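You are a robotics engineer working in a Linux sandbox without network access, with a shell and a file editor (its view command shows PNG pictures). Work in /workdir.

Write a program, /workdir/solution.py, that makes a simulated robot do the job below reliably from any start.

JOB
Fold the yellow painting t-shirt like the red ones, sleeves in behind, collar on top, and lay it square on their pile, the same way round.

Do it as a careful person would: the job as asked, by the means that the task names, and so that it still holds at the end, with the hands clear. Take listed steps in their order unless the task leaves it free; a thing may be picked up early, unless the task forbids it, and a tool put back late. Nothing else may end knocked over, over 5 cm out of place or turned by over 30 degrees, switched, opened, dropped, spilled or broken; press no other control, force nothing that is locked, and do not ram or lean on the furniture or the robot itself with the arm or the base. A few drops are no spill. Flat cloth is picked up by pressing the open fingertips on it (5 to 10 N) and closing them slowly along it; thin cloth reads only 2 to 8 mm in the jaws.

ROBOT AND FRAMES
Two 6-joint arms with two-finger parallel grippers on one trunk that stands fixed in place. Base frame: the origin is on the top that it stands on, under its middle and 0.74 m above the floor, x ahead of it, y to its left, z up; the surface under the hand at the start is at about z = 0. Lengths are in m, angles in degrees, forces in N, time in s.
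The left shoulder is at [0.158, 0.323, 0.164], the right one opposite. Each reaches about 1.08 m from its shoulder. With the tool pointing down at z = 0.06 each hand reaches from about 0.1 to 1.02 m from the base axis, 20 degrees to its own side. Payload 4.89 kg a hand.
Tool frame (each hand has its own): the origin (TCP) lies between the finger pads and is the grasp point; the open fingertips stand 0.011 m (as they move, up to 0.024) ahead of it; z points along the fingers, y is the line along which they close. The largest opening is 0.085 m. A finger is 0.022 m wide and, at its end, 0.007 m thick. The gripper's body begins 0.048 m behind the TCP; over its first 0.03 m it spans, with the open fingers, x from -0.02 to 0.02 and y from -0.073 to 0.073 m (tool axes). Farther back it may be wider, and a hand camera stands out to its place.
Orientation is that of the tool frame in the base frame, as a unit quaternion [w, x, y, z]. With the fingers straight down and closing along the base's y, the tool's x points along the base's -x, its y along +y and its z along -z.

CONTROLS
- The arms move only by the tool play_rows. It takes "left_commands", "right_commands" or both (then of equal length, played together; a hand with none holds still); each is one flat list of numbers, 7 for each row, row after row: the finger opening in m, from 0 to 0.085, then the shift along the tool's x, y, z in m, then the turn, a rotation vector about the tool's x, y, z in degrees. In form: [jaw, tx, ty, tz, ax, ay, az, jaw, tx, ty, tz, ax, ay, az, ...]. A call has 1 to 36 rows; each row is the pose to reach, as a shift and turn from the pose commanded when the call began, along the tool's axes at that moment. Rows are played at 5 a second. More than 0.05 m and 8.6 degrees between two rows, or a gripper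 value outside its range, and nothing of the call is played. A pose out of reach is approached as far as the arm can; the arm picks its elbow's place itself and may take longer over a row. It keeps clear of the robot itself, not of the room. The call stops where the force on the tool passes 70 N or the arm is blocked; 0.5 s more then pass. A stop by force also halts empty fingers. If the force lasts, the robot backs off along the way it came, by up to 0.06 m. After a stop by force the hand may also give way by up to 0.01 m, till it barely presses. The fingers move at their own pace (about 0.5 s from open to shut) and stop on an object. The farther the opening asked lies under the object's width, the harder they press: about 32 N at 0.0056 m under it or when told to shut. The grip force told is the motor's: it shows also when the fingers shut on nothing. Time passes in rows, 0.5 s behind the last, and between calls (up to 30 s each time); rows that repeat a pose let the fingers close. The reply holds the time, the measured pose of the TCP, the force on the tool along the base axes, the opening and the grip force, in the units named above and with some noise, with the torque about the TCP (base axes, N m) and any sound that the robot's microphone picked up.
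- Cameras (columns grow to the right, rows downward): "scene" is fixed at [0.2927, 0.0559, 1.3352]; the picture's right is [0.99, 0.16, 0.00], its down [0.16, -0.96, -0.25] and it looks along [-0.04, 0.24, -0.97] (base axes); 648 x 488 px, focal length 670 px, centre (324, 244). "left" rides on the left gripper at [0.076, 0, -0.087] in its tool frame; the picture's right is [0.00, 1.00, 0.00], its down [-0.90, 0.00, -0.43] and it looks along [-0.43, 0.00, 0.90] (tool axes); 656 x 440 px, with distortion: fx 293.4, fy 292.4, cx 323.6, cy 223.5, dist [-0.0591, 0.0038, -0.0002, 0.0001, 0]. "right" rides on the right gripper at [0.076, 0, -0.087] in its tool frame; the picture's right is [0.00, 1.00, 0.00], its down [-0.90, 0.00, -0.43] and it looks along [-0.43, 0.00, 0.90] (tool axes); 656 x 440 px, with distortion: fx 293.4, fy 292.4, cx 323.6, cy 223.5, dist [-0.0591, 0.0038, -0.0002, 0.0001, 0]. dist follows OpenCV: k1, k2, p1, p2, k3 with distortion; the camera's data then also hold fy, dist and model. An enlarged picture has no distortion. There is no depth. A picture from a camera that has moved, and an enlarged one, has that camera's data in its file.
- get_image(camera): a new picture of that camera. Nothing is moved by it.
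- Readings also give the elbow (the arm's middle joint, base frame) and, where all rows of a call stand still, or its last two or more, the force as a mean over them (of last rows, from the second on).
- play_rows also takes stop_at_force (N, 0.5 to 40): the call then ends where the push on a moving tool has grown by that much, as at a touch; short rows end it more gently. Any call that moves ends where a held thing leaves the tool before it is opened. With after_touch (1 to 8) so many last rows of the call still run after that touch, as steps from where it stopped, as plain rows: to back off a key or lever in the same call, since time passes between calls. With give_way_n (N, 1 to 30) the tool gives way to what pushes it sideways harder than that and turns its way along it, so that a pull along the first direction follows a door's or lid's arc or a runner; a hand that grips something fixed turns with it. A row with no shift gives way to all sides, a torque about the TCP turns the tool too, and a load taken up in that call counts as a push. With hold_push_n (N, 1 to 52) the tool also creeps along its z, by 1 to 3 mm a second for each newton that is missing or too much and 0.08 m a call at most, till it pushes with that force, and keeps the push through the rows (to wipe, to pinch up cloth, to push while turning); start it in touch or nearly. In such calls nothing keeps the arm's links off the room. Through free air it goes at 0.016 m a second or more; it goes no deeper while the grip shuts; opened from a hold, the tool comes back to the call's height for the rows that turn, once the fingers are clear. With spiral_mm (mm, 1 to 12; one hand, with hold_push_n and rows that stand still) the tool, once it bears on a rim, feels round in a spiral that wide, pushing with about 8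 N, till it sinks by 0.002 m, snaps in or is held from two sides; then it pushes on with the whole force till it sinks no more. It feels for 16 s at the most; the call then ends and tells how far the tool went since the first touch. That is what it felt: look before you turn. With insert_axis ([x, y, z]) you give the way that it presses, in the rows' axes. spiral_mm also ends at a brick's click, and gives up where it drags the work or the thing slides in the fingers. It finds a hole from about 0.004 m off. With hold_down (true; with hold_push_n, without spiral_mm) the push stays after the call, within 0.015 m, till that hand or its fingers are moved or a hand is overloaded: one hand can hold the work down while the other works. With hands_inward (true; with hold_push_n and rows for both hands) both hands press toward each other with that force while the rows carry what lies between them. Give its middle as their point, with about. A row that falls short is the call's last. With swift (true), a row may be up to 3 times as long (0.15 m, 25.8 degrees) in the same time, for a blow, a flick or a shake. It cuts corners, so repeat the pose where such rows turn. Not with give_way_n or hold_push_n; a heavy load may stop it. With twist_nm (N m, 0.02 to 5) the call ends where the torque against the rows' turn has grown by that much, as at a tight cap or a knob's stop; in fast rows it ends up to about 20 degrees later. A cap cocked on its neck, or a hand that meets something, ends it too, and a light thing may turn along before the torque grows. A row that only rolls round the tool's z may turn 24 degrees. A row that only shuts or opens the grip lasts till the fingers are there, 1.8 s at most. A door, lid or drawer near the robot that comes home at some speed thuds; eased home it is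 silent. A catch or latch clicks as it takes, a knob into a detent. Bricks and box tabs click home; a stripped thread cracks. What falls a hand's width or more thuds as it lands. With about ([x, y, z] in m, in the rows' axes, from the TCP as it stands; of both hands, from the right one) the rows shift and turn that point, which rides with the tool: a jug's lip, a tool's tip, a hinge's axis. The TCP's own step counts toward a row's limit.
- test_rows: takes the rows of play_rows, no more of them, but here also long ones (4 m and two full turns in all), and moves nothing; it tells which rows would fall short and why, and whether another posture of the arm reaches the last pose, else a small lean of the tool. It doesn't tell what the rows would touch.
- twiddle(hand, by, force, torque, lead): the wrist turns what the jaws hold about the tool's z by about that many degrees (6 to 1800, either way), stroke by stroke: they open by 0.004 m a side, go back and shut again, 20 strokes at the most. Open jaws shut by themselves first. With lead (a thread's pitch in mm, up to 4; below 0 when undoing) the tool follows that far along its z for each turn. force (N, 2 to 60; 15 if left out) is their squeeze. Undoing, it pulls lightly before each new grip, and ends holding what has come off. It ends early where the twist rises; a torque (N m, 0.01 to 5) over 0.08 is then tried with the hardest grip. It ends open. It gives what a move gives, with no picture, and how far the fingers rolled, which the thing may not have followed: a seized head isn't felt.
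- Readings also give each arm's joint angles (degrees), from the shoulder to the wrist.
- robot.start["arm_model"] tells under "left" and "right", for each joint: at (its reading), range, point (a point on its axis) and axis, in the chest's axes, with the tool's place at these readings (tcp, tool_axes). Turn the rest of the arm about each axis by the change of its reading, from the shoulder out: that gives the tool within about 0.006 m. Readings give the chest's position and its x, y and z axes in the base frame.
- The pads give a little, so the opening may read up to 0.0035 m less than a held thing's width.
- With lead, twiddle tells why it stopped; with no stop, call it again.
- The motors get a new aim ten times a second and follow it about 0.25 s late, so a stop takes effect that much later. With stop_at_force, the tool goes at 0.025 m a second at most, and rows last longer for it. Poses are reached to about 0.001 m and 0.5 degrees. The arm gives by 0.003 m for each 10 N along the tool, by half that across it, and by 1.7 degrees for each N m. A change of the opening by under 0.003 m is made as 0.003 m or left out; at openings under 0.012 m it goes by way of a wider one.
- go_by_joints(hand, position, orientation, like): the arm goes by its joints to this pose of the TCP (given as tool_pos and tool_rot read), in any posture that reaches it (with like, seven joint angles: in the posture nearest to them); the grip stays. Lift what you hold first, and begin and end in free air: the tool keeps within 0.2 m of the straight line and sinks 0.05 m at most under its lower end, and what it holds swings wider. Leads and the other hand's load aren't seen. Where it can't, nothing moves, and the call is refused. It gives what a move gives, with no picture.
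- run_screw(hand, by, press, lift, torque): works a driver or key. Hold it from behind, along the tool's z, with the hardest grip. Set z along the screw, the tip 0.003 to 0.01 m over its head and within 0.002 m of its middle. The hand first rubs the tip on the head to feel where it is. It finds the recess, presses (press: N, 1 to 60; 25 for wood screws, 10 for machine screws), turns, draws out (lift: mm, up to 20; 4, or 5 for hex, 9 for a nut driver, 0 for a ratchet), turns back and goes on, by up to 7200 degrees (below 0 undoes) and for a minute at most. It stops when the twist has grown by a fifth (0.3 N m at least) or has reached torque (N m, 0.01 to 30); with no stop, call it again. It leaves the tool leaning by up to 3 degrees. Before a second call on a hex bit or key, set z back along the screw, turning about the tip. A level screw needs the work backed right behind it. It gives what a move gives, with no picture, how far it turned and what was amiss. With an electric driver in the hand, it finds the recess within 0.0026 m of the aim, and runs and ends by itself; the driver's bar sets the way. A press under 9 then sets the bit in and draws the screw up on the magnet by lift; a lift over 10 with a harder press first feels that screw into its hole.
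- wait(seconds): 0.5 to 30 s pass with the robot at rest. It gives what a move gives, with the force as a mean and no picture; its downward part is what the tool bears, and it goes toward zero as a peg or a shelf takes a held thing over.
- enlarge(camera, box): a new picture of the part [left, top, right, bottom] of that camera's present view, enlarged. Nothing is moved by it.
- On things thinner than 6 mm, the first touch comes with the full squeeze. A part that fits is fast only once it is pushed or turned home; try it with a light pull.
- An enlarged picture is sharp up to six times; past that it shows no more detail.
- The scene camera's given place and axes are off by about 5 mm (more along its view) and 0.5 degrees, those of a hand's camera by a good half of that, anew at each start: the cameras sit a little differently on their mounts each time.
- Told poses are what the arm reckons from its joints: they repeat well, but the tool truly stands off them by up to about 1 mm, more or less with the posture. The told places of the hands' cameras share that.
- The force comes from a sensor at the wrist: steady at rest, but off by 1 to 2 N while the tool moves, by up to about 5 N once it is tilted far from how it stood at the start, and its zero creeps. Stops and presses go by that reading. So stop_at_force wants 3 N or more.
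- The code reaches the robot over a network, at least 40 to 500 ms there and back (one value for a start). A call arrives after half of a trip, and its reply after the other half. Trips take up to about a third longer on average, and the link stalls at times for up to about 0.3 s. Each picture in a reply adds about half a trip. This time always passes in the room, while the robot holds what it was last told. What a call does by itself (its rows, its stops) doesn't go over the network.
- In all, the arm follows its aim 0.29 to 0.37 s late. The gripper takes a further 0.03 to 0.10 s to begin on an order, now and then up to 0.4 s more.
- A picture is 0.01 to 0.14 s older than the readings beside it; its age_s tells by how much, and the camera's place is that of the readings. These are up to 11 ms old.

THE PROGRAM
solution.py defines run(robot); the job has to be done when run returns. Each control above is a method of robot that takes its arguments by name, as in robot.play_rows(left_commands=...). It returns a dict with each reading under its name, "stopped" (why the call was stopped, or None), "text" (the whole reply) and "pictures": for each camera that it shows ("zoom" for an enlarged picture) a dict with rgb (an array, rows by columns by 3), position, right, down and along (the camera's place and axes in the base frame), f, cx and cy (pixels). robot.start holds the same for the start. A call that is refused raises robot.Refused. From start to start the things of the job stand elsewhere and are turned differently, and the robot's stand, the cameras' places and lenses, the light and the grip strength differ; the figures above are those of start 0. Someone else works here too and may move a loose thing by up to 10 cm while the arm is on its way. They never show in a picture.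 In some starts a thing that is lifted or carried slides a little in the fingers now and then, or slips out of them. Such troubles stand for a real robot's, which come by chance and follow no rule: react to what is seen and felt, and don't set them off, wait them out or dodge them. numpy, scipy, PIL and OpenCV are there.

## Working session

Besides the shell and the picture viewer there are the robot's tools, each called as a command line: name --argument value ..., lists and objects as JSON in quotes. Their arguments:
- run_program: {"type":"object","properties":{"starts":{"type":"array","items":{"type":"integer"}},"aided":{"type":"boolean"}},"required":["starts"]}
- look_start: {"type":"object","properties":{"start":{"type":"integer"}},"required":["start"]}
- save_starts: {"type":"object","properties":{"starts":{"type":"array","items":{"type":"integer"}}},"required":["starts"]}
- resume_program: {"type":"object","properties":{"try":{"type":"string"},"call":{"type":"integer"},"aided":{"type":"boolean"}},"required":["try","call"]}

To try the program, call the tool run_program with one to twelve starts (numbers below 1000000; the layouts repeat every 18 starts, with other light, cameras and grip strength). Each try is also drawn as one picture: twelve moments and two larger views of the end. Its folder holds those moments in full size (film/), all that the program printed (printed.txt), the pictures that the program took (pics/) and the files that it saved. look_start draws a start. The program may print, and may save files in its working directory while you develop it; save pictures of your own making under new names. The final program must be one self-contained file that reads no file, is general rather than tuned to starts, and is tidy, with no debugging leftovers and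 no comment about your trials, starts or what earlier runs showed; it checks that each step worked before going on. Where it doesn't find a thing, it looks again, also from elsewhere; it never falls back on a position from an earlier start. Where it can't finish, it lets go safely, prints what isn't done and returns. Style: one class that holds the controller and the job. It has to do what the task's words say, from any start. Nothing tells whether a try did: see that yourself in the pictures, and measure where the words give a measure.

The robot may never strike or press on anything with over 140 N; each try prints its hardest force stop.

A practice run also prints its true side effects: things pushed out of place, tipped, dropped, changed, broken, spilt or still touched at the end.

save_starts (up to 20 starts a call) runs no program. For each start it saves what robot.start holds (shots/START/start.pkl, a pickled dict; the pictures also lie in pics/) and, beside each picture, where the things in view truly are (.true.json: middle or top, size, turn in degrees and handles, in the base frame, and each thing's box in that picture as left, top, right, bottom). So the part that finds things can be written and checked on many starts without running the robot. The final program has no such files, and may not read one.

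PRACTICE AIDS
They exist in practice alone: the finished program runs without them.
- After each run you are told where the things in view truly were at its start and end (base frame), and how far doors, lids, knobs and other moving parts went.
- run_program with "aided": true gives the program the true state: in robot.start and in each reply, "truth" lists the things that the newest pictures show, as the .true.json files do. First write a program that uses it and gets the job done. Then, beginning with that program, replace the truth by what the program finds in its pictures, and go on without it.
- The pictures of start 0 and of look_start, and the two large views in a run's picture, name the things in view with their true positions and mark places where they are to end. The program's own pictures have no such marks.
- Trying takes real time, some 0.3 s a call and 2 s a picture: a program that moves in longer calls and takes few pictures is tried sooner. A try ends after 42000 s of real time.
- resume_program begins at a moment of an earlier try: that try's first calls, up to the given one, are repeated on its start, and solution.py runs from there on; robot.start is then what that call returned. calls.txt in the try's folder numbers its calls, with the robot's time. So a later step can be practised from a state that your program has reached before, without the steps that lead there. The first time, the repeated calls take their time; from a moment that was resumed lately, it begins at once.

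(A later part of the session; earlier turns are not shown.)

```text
truly, at the end (base frame, m): painting t-shirt middle [0.338, 0.504, 0.054], its own corners (two of the hem, then the upper outer ends) [[0.284, 0.427, 0.055], [0.262, 0.516, 0.054], [0.308, 0.444, 0.055], [0.28, 0.537, 0.052]], the middle of its top edge [0.226, 0.475, 0.042], 29% lying open; folded red t-shirt middle [0.336, 0.504, 0.031], turned 109.0 degrees; folded red t-shirt middle [0.327, 0.494, 0.01], turned 106.0 degrees; teal box left side middle [0.382, 0.672, 0.002], turned to 0.0 degrees (shut 90.0, open 0.0); teal box left front ear middle [0.47, 0.672, 0.002], turned to -0.0 degrees (shut 90.0, open 0.0); teal box left back ear middle [0.297, 0.672, 0.002], turned to 0.0 degrees (shut 90.0, open 0.0); teal box left lid wing middle [0.213, 0.682, 0.002], turned to 0.0 degrees (shut 90.0, open 0.0); teal box middle [0.382, 0.795, 0.002], turned 90.0 degrees; teal box front wall middle [0.468, 0.795, 0.002], turned to -0.0 degrees (shut 90.0, open 0.0); teal box wall top middle [0.493, 0.795, 0.002], turned to -0.0 degrees (shut 90.0, open 0.0); teal box inner wall middle [0.517, 0.795, 0.002], turned to 0.0 degrees (shut 90.0, open 0.0)
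truly, parts that move: teal box left side turns from 90 (shut) to 0 (open) degrees: 0 at the start, 0 to 0 on the way, 0 at the end; teal box left front ear turns from 90 (shut) to 0 (open) degrees: -0 at the start, -0 to -0 on the way, -0 at the end; teal box left back ear turns from 90 (shut) to 0 (open) degrees: 0 at the start, 0 to 0 on the way, 0 at the end; teal box front wall turns from 90 (shut) to 0 (open) degrees: -0 at the start, -0 to -0 on the way, -0 at the end; teal box wall top turns from 90 (shut) to 0 (open) degrees: -0 at the start, -0 to -0 on the way, -0 at the end; teal box left lid wing turns from 90 (shut) to 0 (open) degrees: 0 at the start, 0 to 0 on the way, 0 at the end; teal box inner wall turns from 90 (shut) to 0 (open) degrees: 0 at the start, 0 to 0 on the way, 0 at the end; teal box back wall turns from 90 (shut) to 0 (open) degrees: -0 at the start, -0 to -0 on the way, -0 at the end

start 245: the program ran to its end; ended at 1663 s after 429 calls; force stops 0; side effects: shirts was pushed out of place; picture: runs/044_start245/film.png
truly, at the start (base frame, m): painting t-shirt middle [0.286, -0.419, 0.026], its own corners (two of the hem, then the upper outer ends) [[0.305, -0.421, 0.001], [0.259, -0.373, 0.001], [0.229, -0.343, 0.005], [0.367, -0.476, 0.001]], the middle of its top edge [0.259, -0.307, 0.001], 24% lying open; folded red t-shirt middle [0.239, -0.676, 0.031], turned -62.0 degrees; folded red t-shirt middle [0.245, -0.671, 0.01], turned -64.0 degrees
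truly, at the end (base frame, m): painting t-shirt middle [0.505, -0.337, 0.056], its own corners (two of the hem, then the upper outer ends) [[0.549, -0.244, 0.051], [0.598, -0.301, 0.047], [0.541, -0.342, 0.064], [0.528, -0.344, 0.05]], the middle of its top edge [0.606, -0.282, 0.043], 27% lying open; folded red t-shirt middle [0.508, -0.325, 0.031], turned -53.0 degrees; folded red t-shirt middle [0.509, -0.33, 0.01], turned -58.0 degrees
truly, parts that move: teal box left lid wing turns from 90 (shut) to 0 (open) degrees: 0 at the start, 0 to 0 on the way, 0 at the end; teal box left back ear turns from 90 (shut) to 0 (open) degrees: 0 at the start, 0 to 0 on the way, 0 at the end; teal box left side turns from 90 (shut) to 0 (open) degrees: 0 at the start, 0 to 0 on the way, 0 at the end; teal box lid turns from 90 (shut) to 0 (open) degrees: -0 at the start, -0 to -0 on the way, -0 at the end; teal box lid flap turns from 90 (shut) to 0 (open) degrees: 0 at the start, 0 to 0 on the way, 0 at the end; teal box back wall turns from 90 (shut) to 0 (open) degrees: -0 at the start, -0 to -0 on the way, -0 at the end; teal box left front ear turns from 90 (shut) to 0 (open) degrees: -0 at the start, -0 to -0 on the way, -0 at the end; teal box front wall turns from 90 (shut) to 0 (open) degrees: -0 at the start, -0 to -0 on the way, -0 at the end
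r: the arms find no way to slide the pile back.
Starting over: the arms find no way to slide the pile back.
Starting over: the arms find no way to slide the pile back.
Starting over: the arms find no way to slide the pile back.
Starting over: the arms find no way to slide the pile back.
Starting over: the arms find no way to slide the pile back.
Starting over: the arms find no way to slide the pile back.
Starting over: the arms find no way to slide the pile back.
Starting over: the arms find no way to slide the pile back.
Starting over: the arms find no way to slide the pile back.
Starting over: the arms find no way to slide the pile back.
Starting over: the arms find no way to slide the pile back.
Starting over: the arms find no way to slide the pile back.
Starting over: the arms find no way to slide the pile back.
Starting over: the arms find no way to slide the pile back.
Starting over: the arms find no way to slide the pile back.
Starting over: the arms find no way to slide the pile back.
Starting over: the arms find no way to slide the pile back.
Starting over: the arms find no way to slide the pile back.
Starting over: the arms find no way to slide the pile back.
Starting over: the arms find no way to slide the pile back.
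Starting over: the arms find no way to slide the pile back.
Starting over: the arms find no way to slide the pile back.
Starting over: the arms find no way to slide the pile back.
Starting over: the arms find no way to slide the pile back.
Starting over: the arms find no way to slide the pile back.
Starting over: the arms find no way to slide the pile back.
Starting over: the arms find no way to slide the pile back.
Not done: the yellow shirt does not lie neatly folded on the pile.
Starting over: the arms find no way to slide the pile back.
Starting over: the arms find no way to slide the pile back.
Starting over: the arms find no way to slide the pile back.
Starting over: the arms find no way to slide the pile back.
Starting over: the arms find no way to slide the pile back.
Starting over: the arms find no way to slide the pile back.
Starting over: the arms find no way to slide the pile back.
Starting over: the arms find no way to slide the pile back.
Starting over: the arms find no way to slide the pile back.
Starting over: the arms find no way to slide the pile back.
Starting over: the arms find no way to slide the pile back.
Starting over: the arms find no way to slide the pile back.
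Not done: the pile is not back in its place.

start 247: the program ran to its end; ended at 296 s after 147 calls; force stops 0; side effects: none; picture: runs/044_start247/film.png
truly, at the start (base frame, m): painting t-shirt middle [0.334, 0.178, 0.026], its own corners (two of the hem, then the upper outer ends) [[0.319, 0.19, 0.001], [0.334, 0.125, 0.001], [0.345, 0.084, 0.005], [0.292, 0.268, 0.001]], the middle of its top edge [0.301, 0.068, 0.001], 24% lying open; teal box left front ear middle [0.47, 0.672, 0.002], turned to -0.0 degrees (shut 90.0, open 0.0); teal box left side middle [0.382, 0.672, 0.002], turned to 0.0 degrees (shut 90.0, open 0.0); teal box inner wall middle [0.517, 0.795, 0.002], turned to 0.0 degrees (shut 90.0, open 0.0); teal box wall top middle [0.493, 0.795, 0.002], turned to -0.0 degrees (shut 90.0, open 0.0); teal box front wall middle [0.468, 0.795, 0.002], turned to -0.0 degrees (shut 90.0, open 0.0); folded red t-shirt middle [0.294, 0.497, 0.031], turned 108.0 degrees; teal box middle [0.382, 0.795, 0.002], turned 90.0 degrees; folded red t-shirt middle [0.285, 0.486, 0.01], turned 106.0 degrees; teal box right front ear middle [0.47, 0.918, 0.002], turned to -0.0 degrees (shut 90.0, open 0.0); teal box right side middle [0.382, 0.918, 0.002], turned to 0.0 degrees (shut 90.0, open 0.0)
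truly, at the end (base frame, m): painting t-shirt middle [0.307, 0.51, 0.055], its own corners (two of the hem, then the upper outer ends) [[0.231, 0.446, 0.043], [0.22, 0.506, 0.049], [0.262, 0.461, 0.062], [0.263, 0.553, 0.063]], the middle of its top edge [0.191, 0.486, 0.042], 27% lying open; folded red t-shirt middle [0.304, 0.506, 0.031], turned 106.0 degrees; teal box left side middle [0.382, 0.672, 0.002], turned to 0.0 degrees (shut 90.0, open 0.0); teal box left front ear middle [0.47, 0.672, 0.002], turned to -0.0 degrees (shut 90.0, open 0.0); teal box left back ear middle [0.297, 0.672, 0.002], turned to 0.0 degrees (shut 90.0, open 0.0); teal box left lid wing middle [0.213, 0.682, 0.002], turned to 0.0 degrees (shut 90.0, open 0.0); teal box middle [0.382, 0.795, 0.002], turned 90.0 degrees; teal box front wall middle [0.468, 0.795, 0.002], turned to -0.0 degrees (shut 90.0, open 0.0); teal box wall top middle [0.493, 0.795, 0.002], turned to -0.0 degrees (shut 90.0, open 0.0); teal box inner wall middle [0.517, 0.795, 0.002], turned to 0.0 degrees (shut 90.0, open 0.0)
truly, parts that move: teal box left front ear turns from 90 (shut) to 0 (open) degrees: -0 at the start, -0 to -0 on the way, -0 at the end; teal box left side turns from 90 (shut) to 0 (open) degrees: 0 at the start, 0 to 0 on the way, 0 at the end; teal box inner wall turns from 90 (shut) to 0 (open) degrees: 0 at the start, 0 to 0 on the way, 0 at the end; teal box wall top turns from 90 (shut) to 0 (open) degrees: -0 at the start, -0 to -0 on the way, -0 at the end; teal box front wall turns from 90 (shut) to 0 (open) degrees: -0 at the start, -0 to -0 on the way, -0 at the end; teal box right front ear turns from 90 (shut) to 0 (open) degrees: -0 at the start, -0 to -0 on the way,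 -0 at the end; teal box right side turns from 90 (shut) to 0 (open) degrees: 0 at the start, 0 to 0 on the way, 0 at the end; teal box left back ear turns from 90 (shut) to 0 (open) degrees: 0 at the start, 0 to 0 on the way, 0 at the end

start 248: the program ran to its end; ended at 230 s after 118 calls; force stops 0; side effects: none; picture: runs/044_start248/film.png
truly, at the start (base frame, m): painting t-shirt middle [0.158, 0.15, 0.026], its own corners (two of the hem, then the upper outer ends) [[0.139, 0.151, 0.001], [0.189, 0.107, 0.001], [0.222, 0.079, 0.005], [0.072, 0.199, 0.001]], the middle of its top edge [0.195, 0.041, 0.001], 24% lying open; teal box left front ear middle [0.42, 0.622, 0.002], turned to -0.0 degrees (shut 90.0, open 0.0); teal box left side middle [0.332, 0.622, 0.002], turned to 0.0 degrees (shut 90.0, open 0.0); folded red t-shirt middle [0.324, 0.462, 0.031], turned 117.0 degrees; teal box front wall middle [0.418, 0.745, 0.002], turned to -0.0 degrees (shut 90.0, open 0.0); teal box wall top middle [0.443, 0.745, 0.002], turned to -0.0 degrees (shut 90.0, open 0.0); teal box inner wall middle [0.467, 0.745, 0.002], turned to 0.0 degrees (shut 90.0, open 0.0); teal box middle [0.332, 0.745, 0.002], turned 90.0 degrees; teal box left back ear middle [0.247, 0.622, 0.002], turned to 0.0 degrees (shut 90.0, open 0.0); folded red t-shirt middle [0.317, 0.457, 0.01], turned 114.0 degrees; teal box back wall middle [0.246, 0.745, 0.002], turned to -0.0 degrees (shut 90.0, open 0.0); teal box left lid wing middle [0.163, 0.632, 0.002], turned to 0.0 degrees (shut 90.0, open 0.0); teal box right front ear middle [0.42, 0.868, 0.002], turned to -0.0 degrees (shut 90.0, open 0.0); teal box right side middle [0.332, 0.868, 0.002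], turned to 0.0 degrees (shut 90.0, open 0.0); teal box lid middle [0.166, 0.745, 0.002], turned to -0.0 degrees (shut 90.0, open 0.0); teal box right back ear middle [0.247, 0.868, 0.002], turned to 0.0 degrees (shut 90.0, open 0.0)
truly, at the end (base frame, m): painting t-shirt middle [0.34, 0.461, 0.055], its own corners (two of the hem, then the upper outer ends) [[0.289, 0.388, 0.048], [0.25, 0.453, 0.046], [0.324, 0.417, 0.065], [0.285, 0.468, 0.051]], the middle of its top edge [0.243, 0.399, 0.043], 29% lying open; folded red t-shirt middle [0.324, 0.462, 0.031], turned 117.0 degrees; folded red t-shirt middle [0.317, 0.457, 0.01], turned 114.0 degrees; teal box left front ear middle [0.42, 0.622, 0.002], turned to -0.0 degrees (shut 90.0, open 0.0); teal box left side middle [0.332, 0.622, 0.002], turned to 0.0 degrees (shut 90.0, open 0.0); teal box left back ear middle [0.247, 0.622, 0.002], turned to 0.0 degrees (shut 90.0, open 0.0); teal box front wall middle [0.418, 0.745, 0.002], turned to -0.0 degrees (shut 90.0, open 0.0); teal box wall top middle [0.443, 0.745, 0.002], turned to -0.0 degrees (shut 90.0, open 0.0); teal box inner wall middle [0.467, 0.745, 0.002], turned to 0.0 degrees (shut 90.0, open 0.0); teal box left lid wing middle [0.163, 0.632, 0.002], turned to 0.0 degrees (shut 90.0, open 0.0); teal box middle [0.332, 0.745, 0.002], turned 90.0 degrees; teal box back wall middle [0.246, 0.745, 0.002], turned to -0.0 degrees (shut 90.0, open 0.0)
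truly, parts that move: teal box left front ear turns from 90 (shut) to 0 (open) degrees: -0 at the start, -0 to -0 on the way, -0 at the end; teal box left side turns from 90 (shut) to 0 (open) degrees: 0 at the start, 0 to 0 on the way, 0 at the end; teal box front wall turns from 90 (shut) to 0 (open) degrees: -0 at the start, -0 to -0 on the way, -0 at the end; teal box wall top turns from 90 (shut) to 0 (open) degrees: -0 at the start, -0 to -0 on the way, -0 at the end; teal box inner wall turns from 90 (shut) to 0 (open) degrees: 0 at the start, 0 to 0 on the way, 0 at the end; teal box left back ear turns from 90 (shut) to 0 (open) degrees: 0 at the start, 0 to 0 on the way, 0 at the end; teal box back wall turns from 90 (shut) to 0 (open) degrees: -0 at the start, -0 to -0 on the way, -0 at the end; teal box left lid wing turns from 90 (shut) to 0 (open) degrees: 0 at the start, 0 to 0 on the way, 0 at the end

start 250: the program ran to its end; ended at 261 s after 120 calls; force stops 0; side effects: none; picture: runs/044_start250/film.png
truly, at the start (base frame, m): painting t-shirt middle [0.215, 0.122, 0.026], its own corners (two of the hem, then the upper outer ends) [[0.196, 0.121, 0.001], [0.25, 0.082, 0.001], [0.285, 0.058, 0.005], [0.125, 0.162, 0.001]], the middle of its top edge [0.262, 0.017, 0.001], 24% lying open; teal box left front ear middle [0.47, 0.622, 0.002], turned to -0.0 degrees (shut 90.0, open 0.0); teal box left side middle [0.382, 0.622, 0.002], turned to 0.0 degrees (shut 90.0, open 0.0); folded red t-shirt middle [0.387, 0.447, 0.031], turned 69.0 degrees; teal box left back ear middle [0.297, 0.622, 0.002], turned to 0.0 degrees (shut 90.0, open 0.0); teal box front wall middle [0.468, 0.745, 0.002], turned to -0.0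 degrees (shut 90.0, open 0.0); teal box middle [0.382, 0.745, 0.002], turned 90.0 degrees; folded red t-shirt middle [0.377, 0.443, 0.01], turned 67.0 degrees; teal box wall top middle [0.493, 0.745, 0.002], turned to -0.0 degrees (shut 90.0, open 0.0); teal box inner wall middle [0.517, 0.745, 0.002], turned to 0.0 degrees (shut 90.0, open 0.0); teal box back wall middle [0.296, 0.745, 0.002], turned to -0.0 degrees (shut 90.0, open 0.0); teal box left lid wing middle [0.213, 0.632, 0.002], turned to 0.0 degrees (shut 90.0, open 0.0); teal box lid middle [0.216, 0.745, 0.002], turned to -0.0 degrees (shut 90.0, open 0.0); teal box right front ear middle [0.47, 0.868, 0.002], turned to -0.0 degrees (shut 90.0, open 0.0); teal box right side middle [0.382, 0.868, 0.002], turned to 0.0 degrees (shut 90.0, open 0.0); teal box right back ear middle [0.297, 0.868, 0.002], turned to 0.0 degrees (shut 90.0, open 0.0)
truly, at the end (base frame, m): painting t-shirt middle [0.391, 0.444, 0.055], its own corners (two of the hem, then the upper outer ends) [[0.285, 0.414, 0.046], [0.336, 0.506, 0.056], [0.325, 0.415, 0.069], [0.382, 0.51, 0.056]], the middle of its top edge [0.287, 0.499, 0.043], 28% lying open; folded red t-shirt middle [0.387, 0.447, 0.031], turned 69.0 degrees; folded red t-shirt middle [0.377, 0.443, 0.01], turned 67.0 degrees; teal box left side middle [0.382, 0.622, 0.002], turned to 0.0 degrees (shut 90.0, open 0.0); teal box left front ear middle [0.47, 0.622, 0.002], turned to -0.0 degrees (shut 90.0, open 0.0); teal box left back ear middle [0.297, 0.622, 0.002], turned to 0.0 degrees (shut 90.0, open 0.0); teal box left lid wing middle [0.213, 0.632, 0.002], turned to 0.0 degrees (shut 90.0, open 0.0); teal box middle [0.382, 0.745, 0.002], turned 90.0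 degrees; teal box front wall middle [0.468, 0.745, 0.002], turned to -0.0 degrees (shut 90.0, open 0.0); teal box wall top middle [0.493, 0.745, 0.002], turned to -0.0 degrees (shut 90.0, open 0.0); teal box inner wall middle [0.517, 0.745, 0.002], turned to 0.0 degrees (shut 90.0, open 0.0); teal box back wall middle [0.296, 0.745, 0.002], turned to -0.0 degrees (shut 90.0, open 0.0); teal box lid middle [0.216, 0.745, 0.002], turned to -0.0 degrees (shut 90.0, open 0.0)
truly, parts that move: teal box left front ear turns from 90 (shut) to 0 (open) degrees: -0 at the start, -0 to -0 on the way, -0 at the end; teal box left side turns from 90 (shut) to 0 (open) degrees: 0 at the start, 0 to 0 on the way, 0 at the end; teal box left back ear turns from 90 (shut) to 0 (open) degrees: 0 at the start, 0 to 0 on the way, 0 at the end; teal box front wall turns from 90 (shut) to 0 (open) degrees: -0 at the start, -0 to -0 on the way, -0 at the end; teal box wall top turns from 90 (shut) to 0 (open) degrees: -0 at the start, -0 to -0 on the way, -0 at the end; teal box inner wall turns from 90 (shut) to 0 (open) degrees: 0 at the start, 0 to 0 on the way, 0 at the end; teal box back wall turns from 90 (shut) to 0 (open) degrees: -0 at the start, -0 to -0 on the way, -0 at the end; teal box left lid wing turns from 90 (shut) to 0 (open) degrees: 0 at the start, 0 to 0 on the way, 0 at the end

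start 251: the program ran to its end; ended at 363 s after 146 calls; force stops 0; side effects: none; picture: runs/044_start251/film.png
truly, at the start (base frame, m): painting t-shirt middle [0.183, 0.163, 0.026], its own corners (two of the hem, then the upper outer ends) [[0.169, 0.176, 0.001], [0.178, 0.109, 0.001], [0.184, 0.068, 0.005], [0.15, 0.256, 0.001]], the middle of its top edge [0.139, 0.056, 0.001], 24% lying open; teal box left front ear middle [0.42, 0.622, 0.002], turned to -0.0 degrees (shut 90.0, open 0.0); folded red t-shirt middle [0.352, 0.467, 0.031], turned 93.0 degrees; folded red t-shirt middle [0.34, 0.461, 0.01], turned 91.0 degrees; teal box left side middle [0.332, 0.622, 0.002], turned to 0.0 degrees (shut 90.0, open 0.0); teal box inner wall middle [0.467, 0.745, 0.002], turned to 0.0 degrees (shut 90.0, open 0.0); teal box wall top middle [0.443, 0.745, 0.002], turned to -0.0 degrees (shut 90.0, open 0.0); teal box front wall middle [0.418, 0.745, 0.002], turned to -0.0 degrees (shut 90.0, open 0.0); teal box middle [0.332, 0.745, 0.002], turned 90.0 degrees; teal box left back ear middle [0.247, 0.622, 0.002], turned to 0.0 degrees (shut 90.0, open 0.0); teal box back wall middle [0.246, 0.745, 0.002], turned to -0.0 degrees (shut 90.0, open 0.0); teal box right front ear middle [0.42, 0.868, 0.002], turned to -0.0 degrees (shut 90.0, open 0.0)
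truly, at the end (base frame, m): painting t-shirt middle [0.366, 0.462, 0.055], its own corners (two of the hem, then the upper outer ends) [[0.272, 0.415, 0.046], [0.277, 0.495, 0.047], [0.33, 0.426, 0.055], [0.328, 0.501, 0.05]], the middle of its top edge [0.248, 0.457, 0.043], 28% lying open; folded red t-shirt middle [0.352, 0.467, 0.031], turned 93.0 degrees; folded red t-shirt middle [0.34, 0.461, 0.01], turned 91.0 degrees; teal box left front ear middle [0.42, 0.622, 0.002], turned to -0.0 degrees (shut 90.0, open 0.0); teal box left side middle [0.332, 0.622, 0.002], turned to 0.0 degrees (shut 90.0, open 0.0); teal box left back ear middle [0.247, 0.622, 0.002], turned to 0.0 degrees (shut 90.0, open 0.0); teal box front wall middle [0.418, 0.745, 0.002], turned to -0.0 degrees (shut 90.0, open 0.0); teal box wall top middle [0.443, 0.745, 0.002], turned to -0.0 degrees (shut 90.0, open 0.0); teal box inner wall middle [0.467, 0.745, 0.002], turned to 0.0 degrees (shut 90.0, open 0.0); teal box left lid wing middle [0.163, 0.632, 0.002], turned to 0.0 degrees (shut 90.0, open 0.0); teal box middle [0.332, 0.745, 0.002], turned 90.0 degrees; teal box back wall middle [0.246, 0.745, 0.002], turned to -0.0 degrees (shut 90.0, open 0.0)
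truly, parts that move: teal box left front ear turns from 90 (shut) to 0 (open) degrees: -0 at the start, -0 to -0 on the way, -0 at the end; teal box left side turns from 90 (shut) to 0 (open) degrees: 0 at the start, 0 to 0 on the way, 0 at the end; teal box inner wall turns from 90 (shut) to 0 (open) degrees: 0 at the start, 0 to 0 on the way, 0 at the end; teal box wall top turns from 90 (shut) to 0 (open) degrees: -0 at the start, -0 to -0 on the way, -0 at the end; teal box front wall turns from 90 (shut) to 0 (open) degrees: -0 at the start, -0 to -0 on the way, -0 at the end; teal box left back ear turns from 90 (shut) to 0 (open) degrees: 0 at the start, 0 to 0 on the way, 0 at the end; teal box back wall turns from 90 (shut) to 0 (open) degrees: -0 at the start, -0 to -0 on the way, -0 at the end; teal box right front ear turns from 90 (shut) to 0 (open) degrees: -0 at the start, -0 to -0 on the way, -0 at the end
```

```bash
cd /workdir/w; ls; ls /workdir | head -30; ls /workdir/tries 2>/dev/null | tail -14; wc -l /workdir/solution.py
```

```text
cloth.py
d1.py
d2.py
d3.py
d4.py
d5.py
dbg.py
ed.py
ex.sh
fin.sh
g1.py
g10.py
g11.py
g12.py
g13.py
g14.py
g15.py
g16.py
g17.py
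g18.py
g19.py
g2.py
g20.py
g3.py
g4.py
g5.py
g6.py
g7.py
g8.py
g9.py
h1.py
h2.py
h3.py
h4.py
h5.py
head.py
heap.npy
keep.py
lg.sh
ll.sh
m.py
mk.sh
mm.py
mock.py
motion.py
motion2.py
necks.pkl
old
p1.py
pile.py
see.py
shapes.py
shim.py
sq.py
sq2.py
t1.py
t10.py
t11.py
t12.py
t13.py
t14.py
t15.py
t16.py
t17.py
t18.py
t19.py
t2.py
t20.py
t21.py
t22.py
t3.py
t4.py
t5.py
t6.py
t7.py
t8.py
t9.py
tail.py
tv.py
tw.py
util.py
why.py
x1.py
x10.py
x11.py
x11_body.py
x2.py
x3.py
x4.py
x5.py
x6.py
x7.py
x8.py
x9.py
__pycache__
dev
keep
pics
runs
shots
solution.py
start0
w
1204 /workdir/solution.py
```

```bash
cd /workdir/w; cat pile.py
```

```text
    # The pile

    @staticmethod
    def track(start, goal, count):
        """The frames along the arc that carries the start frame into the goal frame."""
        turn = nearest_turn(goal[2] - start[2], 0)
        shares = np.linspace(0, 1, count)
        spin = 1j * np.radians(turn + 1e-3)
        path = complex(*(goal - start)[:2]) * np.expm1(spin * shares) / np.expm1(spin)
        return start + np.c_[path.real, path.imag, turn * shares]

    def clearance(self, pile):
        """How far a pile in that frame keeps off the arms' bases, the shirt and the table's end."""
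        x, y = to_table(pile, [*itertools.product(*np.linspace(-0.5, 0.5, 5) * [[LENGTH], [WIDTH]])]).T
        bases = min(np.hypot(x - arm["base"][0], y - arm["base"][1]).min() for arm in self.arms)
        end = self.edge - (0.012 if self.facing > 0 else 0.05)
        return min(bases - 0.11, np.abs(y).min() - 0.17, end - x.max())

    def pushes(self, start, goal):
        """Routes on which open fingers, low against one face of the pile, steer it to the goal."""
        frames = self.track(start, goal, 9)
        step = to_frame(start, self.track(start, goal, 200)[1, :2])
        face = 90 * round(bearing(step) / 90)
        skew = np.radians(bearing(step) - face)
        bend = np.radians(frames[-1, 2] - frames[0, 2]) / (199 * np.linalg.norm(step) + 1e-6)
        if abs(skew) > 0.42 or abs(bend) > 2.5:
            return
        clear = [self.clearance(frame) + 0.003 for frame in frames]
        if min(clear) < min(0, clear[0] - 0.003, clear[-1] - 0.003):
            return
        depth = (WIDTH if face % 180 else LENGTH) / 2
        contact = -depth * np.tan(skew) - 0.0064 * bend / np.cos(skew)
        contact -= np.clip(contact, -0.025, 0.025)

        def pushing(hand, turn, frame, back, height):
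            ahead = frame[2] + face
            place = frame[:2] - (depth + back) * heading(ahead) + contact * heading(ahead + 90)
            yaw = easy_yaw(hand, start[2] + face + turn) + frame[2] - start[2]
            return pose(place, height, yaw, -22 * heading(ahead), OPEN)

        near = LEFT if start[1] + goal[1] > 0 else RIGHT
        for hand, turn in itertools.product((near, 1 - near), (180, 0)):
            route = [pushing(hand, turn, start, 0.036, 0.088), pushing(hand, turn, start, 0.031, 0),
                     *(pushing(hand, turn, frame, 0.001, -0.004) for frame in frames),
                     pushing(hand, turn, frames[-1], 0.031, 0), pushing(hand, turn, frames[-1], 0.041, 0.088)]
            yield from self.alone(hand, route)

    def can_slide(self, start, goal):
        return any(map(self.within_reach, self.pushes(start, goal)))

    def places_for(self, pile):
        """Frames to which the pile might be slid, none farther aside than it, the nearest first."""
        grid = itertools.product(np.arange(0.32, 0.54, 0.03), np.arange(0, 0.37, 0.04), range(-36, 37, 12))
        frames = [np.array([x, pile[1] - np.sign(pile[1]) * y, pile[2] + turn]) for x, y, turn in grid]
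        return sorted((frame for frame in frames if self.clearance(frame) > 0),
                      key=lambda frame: np.linalg.norm((frame - pile) * [1, 1, 0.004]))

    def first_leg(self, start, home):
        """Where to slide the pile first to get it about home in two pushes at most, or None."""
        goals = [home + (x, 0, turn) for turn in (0, 8, -8, 15, -15) for x in (0, 0.018, -0.018)]
        direct = (goal for goal in goals if self.plan(self.pushes(start, goal)))
        halts = (halt for halt in self.places_for(home)
                 if np.linalg.norm((halt - start)[:2]) > 0.04 and self.can_slide(start, halt)
                 and any(self.plan(self.pushes(halt, goal)) for goal in goals)
                 and self.plan(self.pushes(start, halt)))
        return next(itertools.chain(direct, halts), None)

    def slide(self, goal):
        route = self.reach(self.pushes(self.pile, goal))
        if not route:
            raise RuntimeError("the arms find no way to slide the pile")
        self.play(route[1:2])
        self.play(route[2:-2], 0.02)
        self.play(route[-2:])
        self.pile = goal

    def layings(self, pile, span, margin):
        """Routes on which two hands, the span apart, hang the folded shirt over the collar end of
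        the pile and lay it along it, with at least the margin of room. A style of leaning is the
        pitch of both hands, and how far the nearer and the farther one lean apart."""
        onward, across = axes(pile) * [[1], [self.facing]]
        near, collar = LEFT if pile[1] > 0 else RIGHT, to_table(pile, self.aim - LENGTH / 2 * X)

        def step(along, height, style):
            pitch, splays = style[0], {near: style[1], 1 - near: style[2]}
            return {hand: pose(collar + along * onward + SIDE[hand] * span / 2 * across,
                               PILE_HEIGHT + height, easy_yaw(hand, bearing(-SIDE[hand] * across)),
                               pitch * onward + splays[hand] * SIDE[hand] * across) for hand in HANDS}

        def fits(along, height, style):
            cloth = np.array([[[*to_table(pile, (share * along - LENGTH / 2, aside)),
                                PILE_HEIGHT + 0.015 + share * height, 0.03]
                               for share in np.linspace(0, 1, 6) for aside in np.linspace(-0.08, 0.08, 5)]])
            return self.room(np.array([list(step(along, height, style).values())]), cloth) >= margin

        def styles(pitches, *places):
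            every = (np.array([pitch, *splays]) for splays in ((5, 5), (-5, 20), (-18, 38))
                     for pitch in pitches)
            return list(itertools.islice((s for s in every if all(fits(*place, s) for place in places)), 3))

        lasts = styles((10, 0, 25, -10, 45), (0.201, 0.016), (0.251, 0.066))
        firsts = [(hang, style) for hang in (-0.007, 0) if lasts
                  for style in styles((20, 35, 0, 50, -20, -35), (hang, 0.235), (hang + 0.004, 0.19))]
        for (hang, first), last in itertools.product(firsts, lasts):
            way = (hang, 0.235), (hang + 0.004, 0.19), (0.1, 0.1), (0.183, 0.035), (0.201, 0.016)
            route = [step(*place, first + share * (last - first))
                     for place, share in zip(way, (0, 0, 0.45, 0.9, 1))]
            beside = {hand: shifted(p, (0.05, -0.12 * SIDE[near]), 0.015) for hand, p in route[0].items()}
            route = [beside, *route, *self.stroke(route[-1], onward)]
            if self.within_reach(route):
                yield route

    def fetch_pile(self):
        """Slide the pile to where both hands can work over it. True once it need or can not move."""
        self.find_pile(self.pile[:2])
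        if self.plan(self.layings(self.pile, 0.13, 0.005)):
            return True
        home = self.pile if self.home is None else self.home
        places = [goal for goal in self.places_for(self.pile) if self.can_slide(self.pile, goal)]
        goals = [goal for margin in (0.02, 0.012) for goal in places if any(self.layings(goal, 0.13, margin))]
        goals.sort(key=lambda goal: not self.can_slide(goal, home))
        for goal in goals:
            if (self.plan(self.pushes(self.pile, goal)) and self.plan(self.layings(goal, 0.13, 0.005))
                    and self.first_leg(goal, home) is not None):
                self.home = home
                self.slide(goal)
                return False
        return self.return_pile()

    def return_pile(self):
        """Slide the pile back toward where it stood. True once it is there."""
        if self.home is None:
            return True
        if self.lies == "on the pile":
            self.pile = self.top_shirt()[2]
        else:
            self.find_pile(self.pile[:2])
        x, y, turn = self.pile - self.home
        astray = max(np.hypot(x, y) / 0.03, abs(nearest_turn(turn, 0)) / 18)
        goal = self.first_leg(self.pile, self.home) if astray > 1 else None
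        if goal is not None:
            self.slide(goal)
        elif astray > 1.4:
            raise RuntimeError("the arms find no way to slide the pile back")
        return goal is None

    def pile_moved(self):
        """Whether a hand's camera shows red well outside the place where the pile was last seen."""
        outlines = [outline_of(red(top_view(self.picture(name), 0.025)), 0.002) for name in NAME]
        return any(overhang(outline, self.pile).max() > 0.02 for outline in outlines if outline is not None)

    def edge_grips(self, frame, outline, splay, abreast):
        """Grips near both ends of the edge from which the frame points into the cloth. They
        follow a slanting edge unless they are to stand abreast."""
        along, across = to_frame(frame, outline).T
        row = across[np.abs(along - 0.03) < 0.012]
        places = [row.max() - 0.02, row.min() + 0.02][::self.facing]
        edges = [along[np.abs(across - place) < 0.006].min() for place in places]
        grips = {}
        for hand in HANDS:
            edge = np.mean(edges) if abreast else edges[hand]
            outward = SIDE[hand] * self.facing * axes(frame)[1]
            grips[hand] = pose(to_table(frame, (edge + 0.0095, places[hand])), 0,
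                               easy_yaw(hand, bearing(-outward)), splay * outward, 0.047)
        return grips

    def carries(self, frame, outline):
        """Routes that take the shirt by its fold and lay it on the pile. Where they can, the hands
        grip with the sideways lean that the laying needs, so that they do not twist the cloth."""
        inward, across = axes(frame)
        for splay, share in ((0, 1), (5, 1), (0, 0), (8, 0), (16, 0)):
            upright = self.edge_grips(frame, outline, splay, True)
            for laying in self.layings(self.pile, np.linalg.norm((upright[LEFT] - upright[RIGHT])[:2]), 0):
                aside = share * (laying[0][LEFT] + laying[0][RIGHT])[4:6] @ axes(self.pile)[1] / 2
                grips = {hand: shifted(grip, lean=aside * across) for hand, grip in upright.items()}
                lift = [{hand: shifted(grips[hand], by * inward, rise, lean * inward, 0) for hand in HANDS}
                        for by, rise, lean in ((0.03, 0.07, 0), (0.1, 0.16, 0), (0.14, 0.29, 20))]
                yield [grips, *lift, *laying]

    def stack(self):
        """Lift the folded shirt by its fold and lay it, turned over, on the pile."""
        outline = self.find_shirt(0.17, 0.012)[1]
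        frame, gaps = fit(PILE_SHAPE, outline, np.array([*middle(outline), bearing(-self.facing * X)]))
        excess = overhang(outline, frame).sum(axis=0) + [0.008, 0.003]
        if gaps.mean() > 0.014 or np.abs(excess).max() > 0.024 or sticking_out(outline) > 0.024:
            raise RuntimeError("the shirt is not folded neatly")
        if not any(self.fetch_pile() for _ in range(3)):
            return False
        frame = np.array([*to_table(frame, (LENGTH / 2, 0)), frame[2] + 180])
        inward = axes(frame)[0]
        route = self.take(self.carries(frame, outline), outline, [0.009 * inward] * 2, "stack the shirt")
        if not route:
            return False
        self.play([*route[:5], *[route[4]] * 3])
        if self.pile_moved():
            back = {hand: shifted(lifted, -0.02 * inward, -0.05) for hand, lifted in route[0].items()}
            self.play([*route[3::-1], back])
            self.release(self.stroke(back, -inward))
            return False
        self.play(route[5:9], 0.025)
        self.release(route[9:])
        self.lies = "on the pile"
        return True

    def top_shirt(self):
        """The view, the outline and the frame of the yellow shirt on the pile."""
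        self.shirt = self.pile[:2]
        view, outline = self.find_shirt(0.17, 0.012)
        outline = with_paint(view, outline)
        return view, outline, fit(PILE_SHAPE, outline, np.array([*middle(outline), self.pile[2]]))[0]

    def check_stack(self):
        """Whether the shirt lies face up and square on the pile. Its offset corrects the aim."""
        view, outline, _ = self.top_shirt()
        sides, with_pile = (overhang(o, self.pile) for o in (outline, outline_of(yellow(view) | red(view))))
        offset = (sides[1] - sides[0]) / 2
        collar = to_frame(self.pile, collar_of(outline, -axes(self.pile)[0]))[1] - offset * Y
        self.aim = self.aim - np.clip(offset / 2, -0.008, 0.008)
        worst = np.abs([*sides, sides.sum(axis=0), *with_pile, collar]).max()
        return worst <= 0.021 and sticking_out(outline) <= 0.012 and painted(view, outline)

    # The job

    def survey(self):
        """Find the pile and the shirt. The collars on the pile point to the wall."""
        scene = self.picture("scene")
        pile, shirt = (outline_of(colour(top_view(scene, 0.03)), 0.003) for colour in (red, yellow))
        self.shirt = WORK_SPOT if shirt is None else middle(shirt)
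        self.find_pile(WORK_SPOT if pile is None else middle(pile))
        self.facing = 1 if heading(self.pile[2])[0] > 0 else -1
        return True

    def put_down(self):
        """After a mishap, lay what a hand still holds out on the table, and open both hands."""
        held = [hand for hand in self.holding if self.has_cloth(hand)]
        self.lies = {"trailed": "heaped", "spread": "heaped", "by the hem": "askew"}.get(self.lies, self.lies)
        self.holding = set(held[:1])
        for hand in self.holding:
            self.play([{1 - hand: shifted(self.at[1 - hand], jaw=0.045)}] * 3)
            route = self.reach(route for turn in (0, 180)
                               for route in self.alone(hand, self.trailing(hand, self.at[hand, 3], turn)))
            if route:
                return self.lay_out(route)
        return self.let_go()

    def clear_hands(self):
        return self.reach([dict(enumerate(poses))] for poses in zip(*map(self.parking_places, HANDS)))

    def carry_out(self, steps, moves):
        """Repeat each step till it reports success; after a mishap begin again with the first.
        True if all steps were done within so many moves."""
        done, mishap = 0, False
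        for move in range(moves + 2):
            try:
                if mishap:
                    self.put_down()
                mishap = False
                if done == len(steps) or move >= moves:
                    break
                done += bool(steps[done]())
            except (RuntimeError, ValueError, self.robot.Refused) as trouble:
                print(f"Starting over: {trouble}.")
                done, mishap = 0, True
        return done == len(steps)

    def fold_and_stack(self):
        """True once the shirt lies square on the pile. If it does not, it is taken off and done anew."""
        steps = [self.open_out, lambda: self.fold_side(1), lambda: self.fold_side(-1),
                 self.fold_up, self.stack]
        for _ in range(ATTEMPTS):
            if not self.carry_out(steps, MOVES):
                break
            if self.carry_out([self.check_stack], 1):
                return True
            print("The shirt does not lie square on the pile.")
        return False

    def do_job(self):
        if not (self.carry_out([self.survey], 3) and self.fold_and_stack()):
            print("Not done: the yellow shirt does not lie neatly folded on the pile.")
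        if not self.carry_out([self.return_pile], 12):
            print("Not done: the pile is not back in its place.")
        self.carry_out([self.clear_hands], 2)
```

```bash
cd /workdir/w; ls /workdir/runs | tail -13; d=/workdir/runs/044_start245; sort $d/printed.txt | uniq -c | head; ls $d/pics | tail -5; ls $d/pics | wc -l; wc -l $d/calls.txt; cat t18.py; cat g15.py
```

```text
043_start230
044_start235
044_start236
044_start239
044_start240
044_start241
044_start242
044_start243
044_start245
044_start247
044_start248
044_start250
044_start251
      1 Not done: the pile is not back in its place.
      1 Not done: the yellow shirt does not lie neatly folded on the pile.
     72 Starting over: the arms find no way to slide the pile back.
      1 The shirt does not lie square on the pile.
477_right.png
481_right.json
481_right.png
485_right.json
485_right.png
204
429 /workdir/runs/044_start245/calls.txt
# replay of the pile planner on the pile pictures of a run: t18.py run start pics...
from h1 import *
from mock import Mock
np.set_printoptions(suppress=True,precision=3,linewidth=200)
st=int(sys.argv[2]); s=ShirtFolder(Mock(st%18,[])); print(s.edge)
for n in sys.argv[3:]:
    p=glob.glob('/workdir/runs/%s_start%d/pics/%s_*.png'%(sys.argv[1],st,n))[0][:-4]
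    v=top_view(load(p),0.034); s.find=lambda *a:(v,outline_of(red(v))); s.slide=lambda g:print('   slide to',g); s.find_pile(None)
    print(n,s.pile,'clear %.3f'%s.clearance(s.pile),[any(s.layings(s.pile,0.13,m)) for m in (0,0.005,0.012,0.02)]); s.fetch_pile()
# final pictures against the true top red shirt:  g15.py run start:x,y,turn[:pic] ...
from h1 import *
def box(v,fr):
    a,b=np.meshgrid(np.arange(0.15,-0.15,-0.001),np.arange(0.135,-0.135,-0.001),indexing='ij'); P=(to_table(fr,np.dstack([a,b]))-VIEW_ORIGIN)/CELL
    im=np.clip(cv2.remap(v,P[...,1].astype(np.float32),P[...,0].astype(np.float32),cv2.INTER_CUBIC),0,255).astype(np.uint8)[:,:,::-1].copy()
    cv2.rectangle(im,(135-94,150-114),(135+94,150+114),(255,255,255),1); return im
ims=[]
for a in sys.argv[2:]:
    a=a.split(':'); pile=np.array(eval(a[1]),float)-[0,0,90]; P=sorted(glob.glob('/workdir/runs/%s_start%s/pics/%s*.png'%(sys.argv[1],a[0],''.join(a[2:]))))
    v=top_view(load(P[-1][:-4]),PILE_HEIGHT+0.012); o=with_paint(v,outline_of(yellow(v))); r=cv2.minAreaRect(o.astype(np.float32))
    print(a[0],*a[2:],'out %2d'%(1000*sticking_out(o)),'fill %.2f'%(area(o)/r[1][0]/r[1][1]),'rect %d %d'%tuple(sorted(1000*np.array(r[1]))),'turn %.1f'%((r[2]-pile[2]+45)%90-45),'over',(1000*overhang(o,pile).T.ravel()).round(),'collar %d'%(1000*to_frame(pile,collar_of(o,-axes(pile)[0]))[1]))
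    im=box(v,pile); cv2.putText(im,' '.join([a[0],*a[2:]]),(2,14),0,0.5,(255,0,255),1); ims.append(im)
C=7 if len(ims)>12 else 6
while len(ims)%C: ims.append(0*ims[0])
cv2.imwrite('/tmp/m.png',np.vstack([np.hstack(ims[i:i+C]) for i in range(0,len(ims),C)]))
```

```bash
cd /workdir/w; python g15.py 044 235:0.325,0.494,61 236:0.322,0.476,113 239:0.287,0.469,98 240:0.297,0.518,111 241:0.262,-0.62,-77 242:0.392,0.479,92 243:0.336,0.504,109 245:0.508,-0.325,-53 247:0.304,0.506,106 248:0.324,0.462,117 250:0.387,0.447,69 251:0.352,0.467,93
```

```text
235 out  4 fill 0.89 rect 176 222 turn 1.9 over [ 0. -4. -7. -6.] collar -6
236 out  4 fill 0.90 rect 169 228 turn 3.6 over [  7.  -1. -10.  -7.] collar -1
239 out  4 fill 0.87 rect 194 236 turn -0.9 over [ 2.  6. -3.  9.] collar 3
240 out  5 fill 0.84 rect 192 240 turn -5.7 over [-4. 16. -4.  8.] collar 17
241 out  7 fill 0.83 rect 195 227 turn 1.0 over [-4.  4. 15. -7.] collar -3
242 out  8 fill 0.90 rect 181 224 turn -2.0 over [-11.  10. -10.   9.] collar 12
243 out  5 fill 0.86 rect 195 232 turn -2.4 over [ 7. -3.  2.  5.] collar 8
245 out  6 fill 0.91 rect 185 226 turn -0.1 over [ -5.   3. -15.  12.] collar 29
247 out  4 fill 0.86 rect 185 233 turn -3.6 over [ 12.  -3. -13.  10.] collar 14
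248 out  6 fill 0.89 rect 195 234 turn 5.5 over [ 3.  6. 12. -6.] collar -16
250 out  6 fill 0.84 rect 196 230 turn -3.5 over [ 8. -5.  8.  1.] collar 10
251 out  4 fill 0.88 rect 193 234 turn -0.8 over [-1.  7.  8. -4.] collar -4
```

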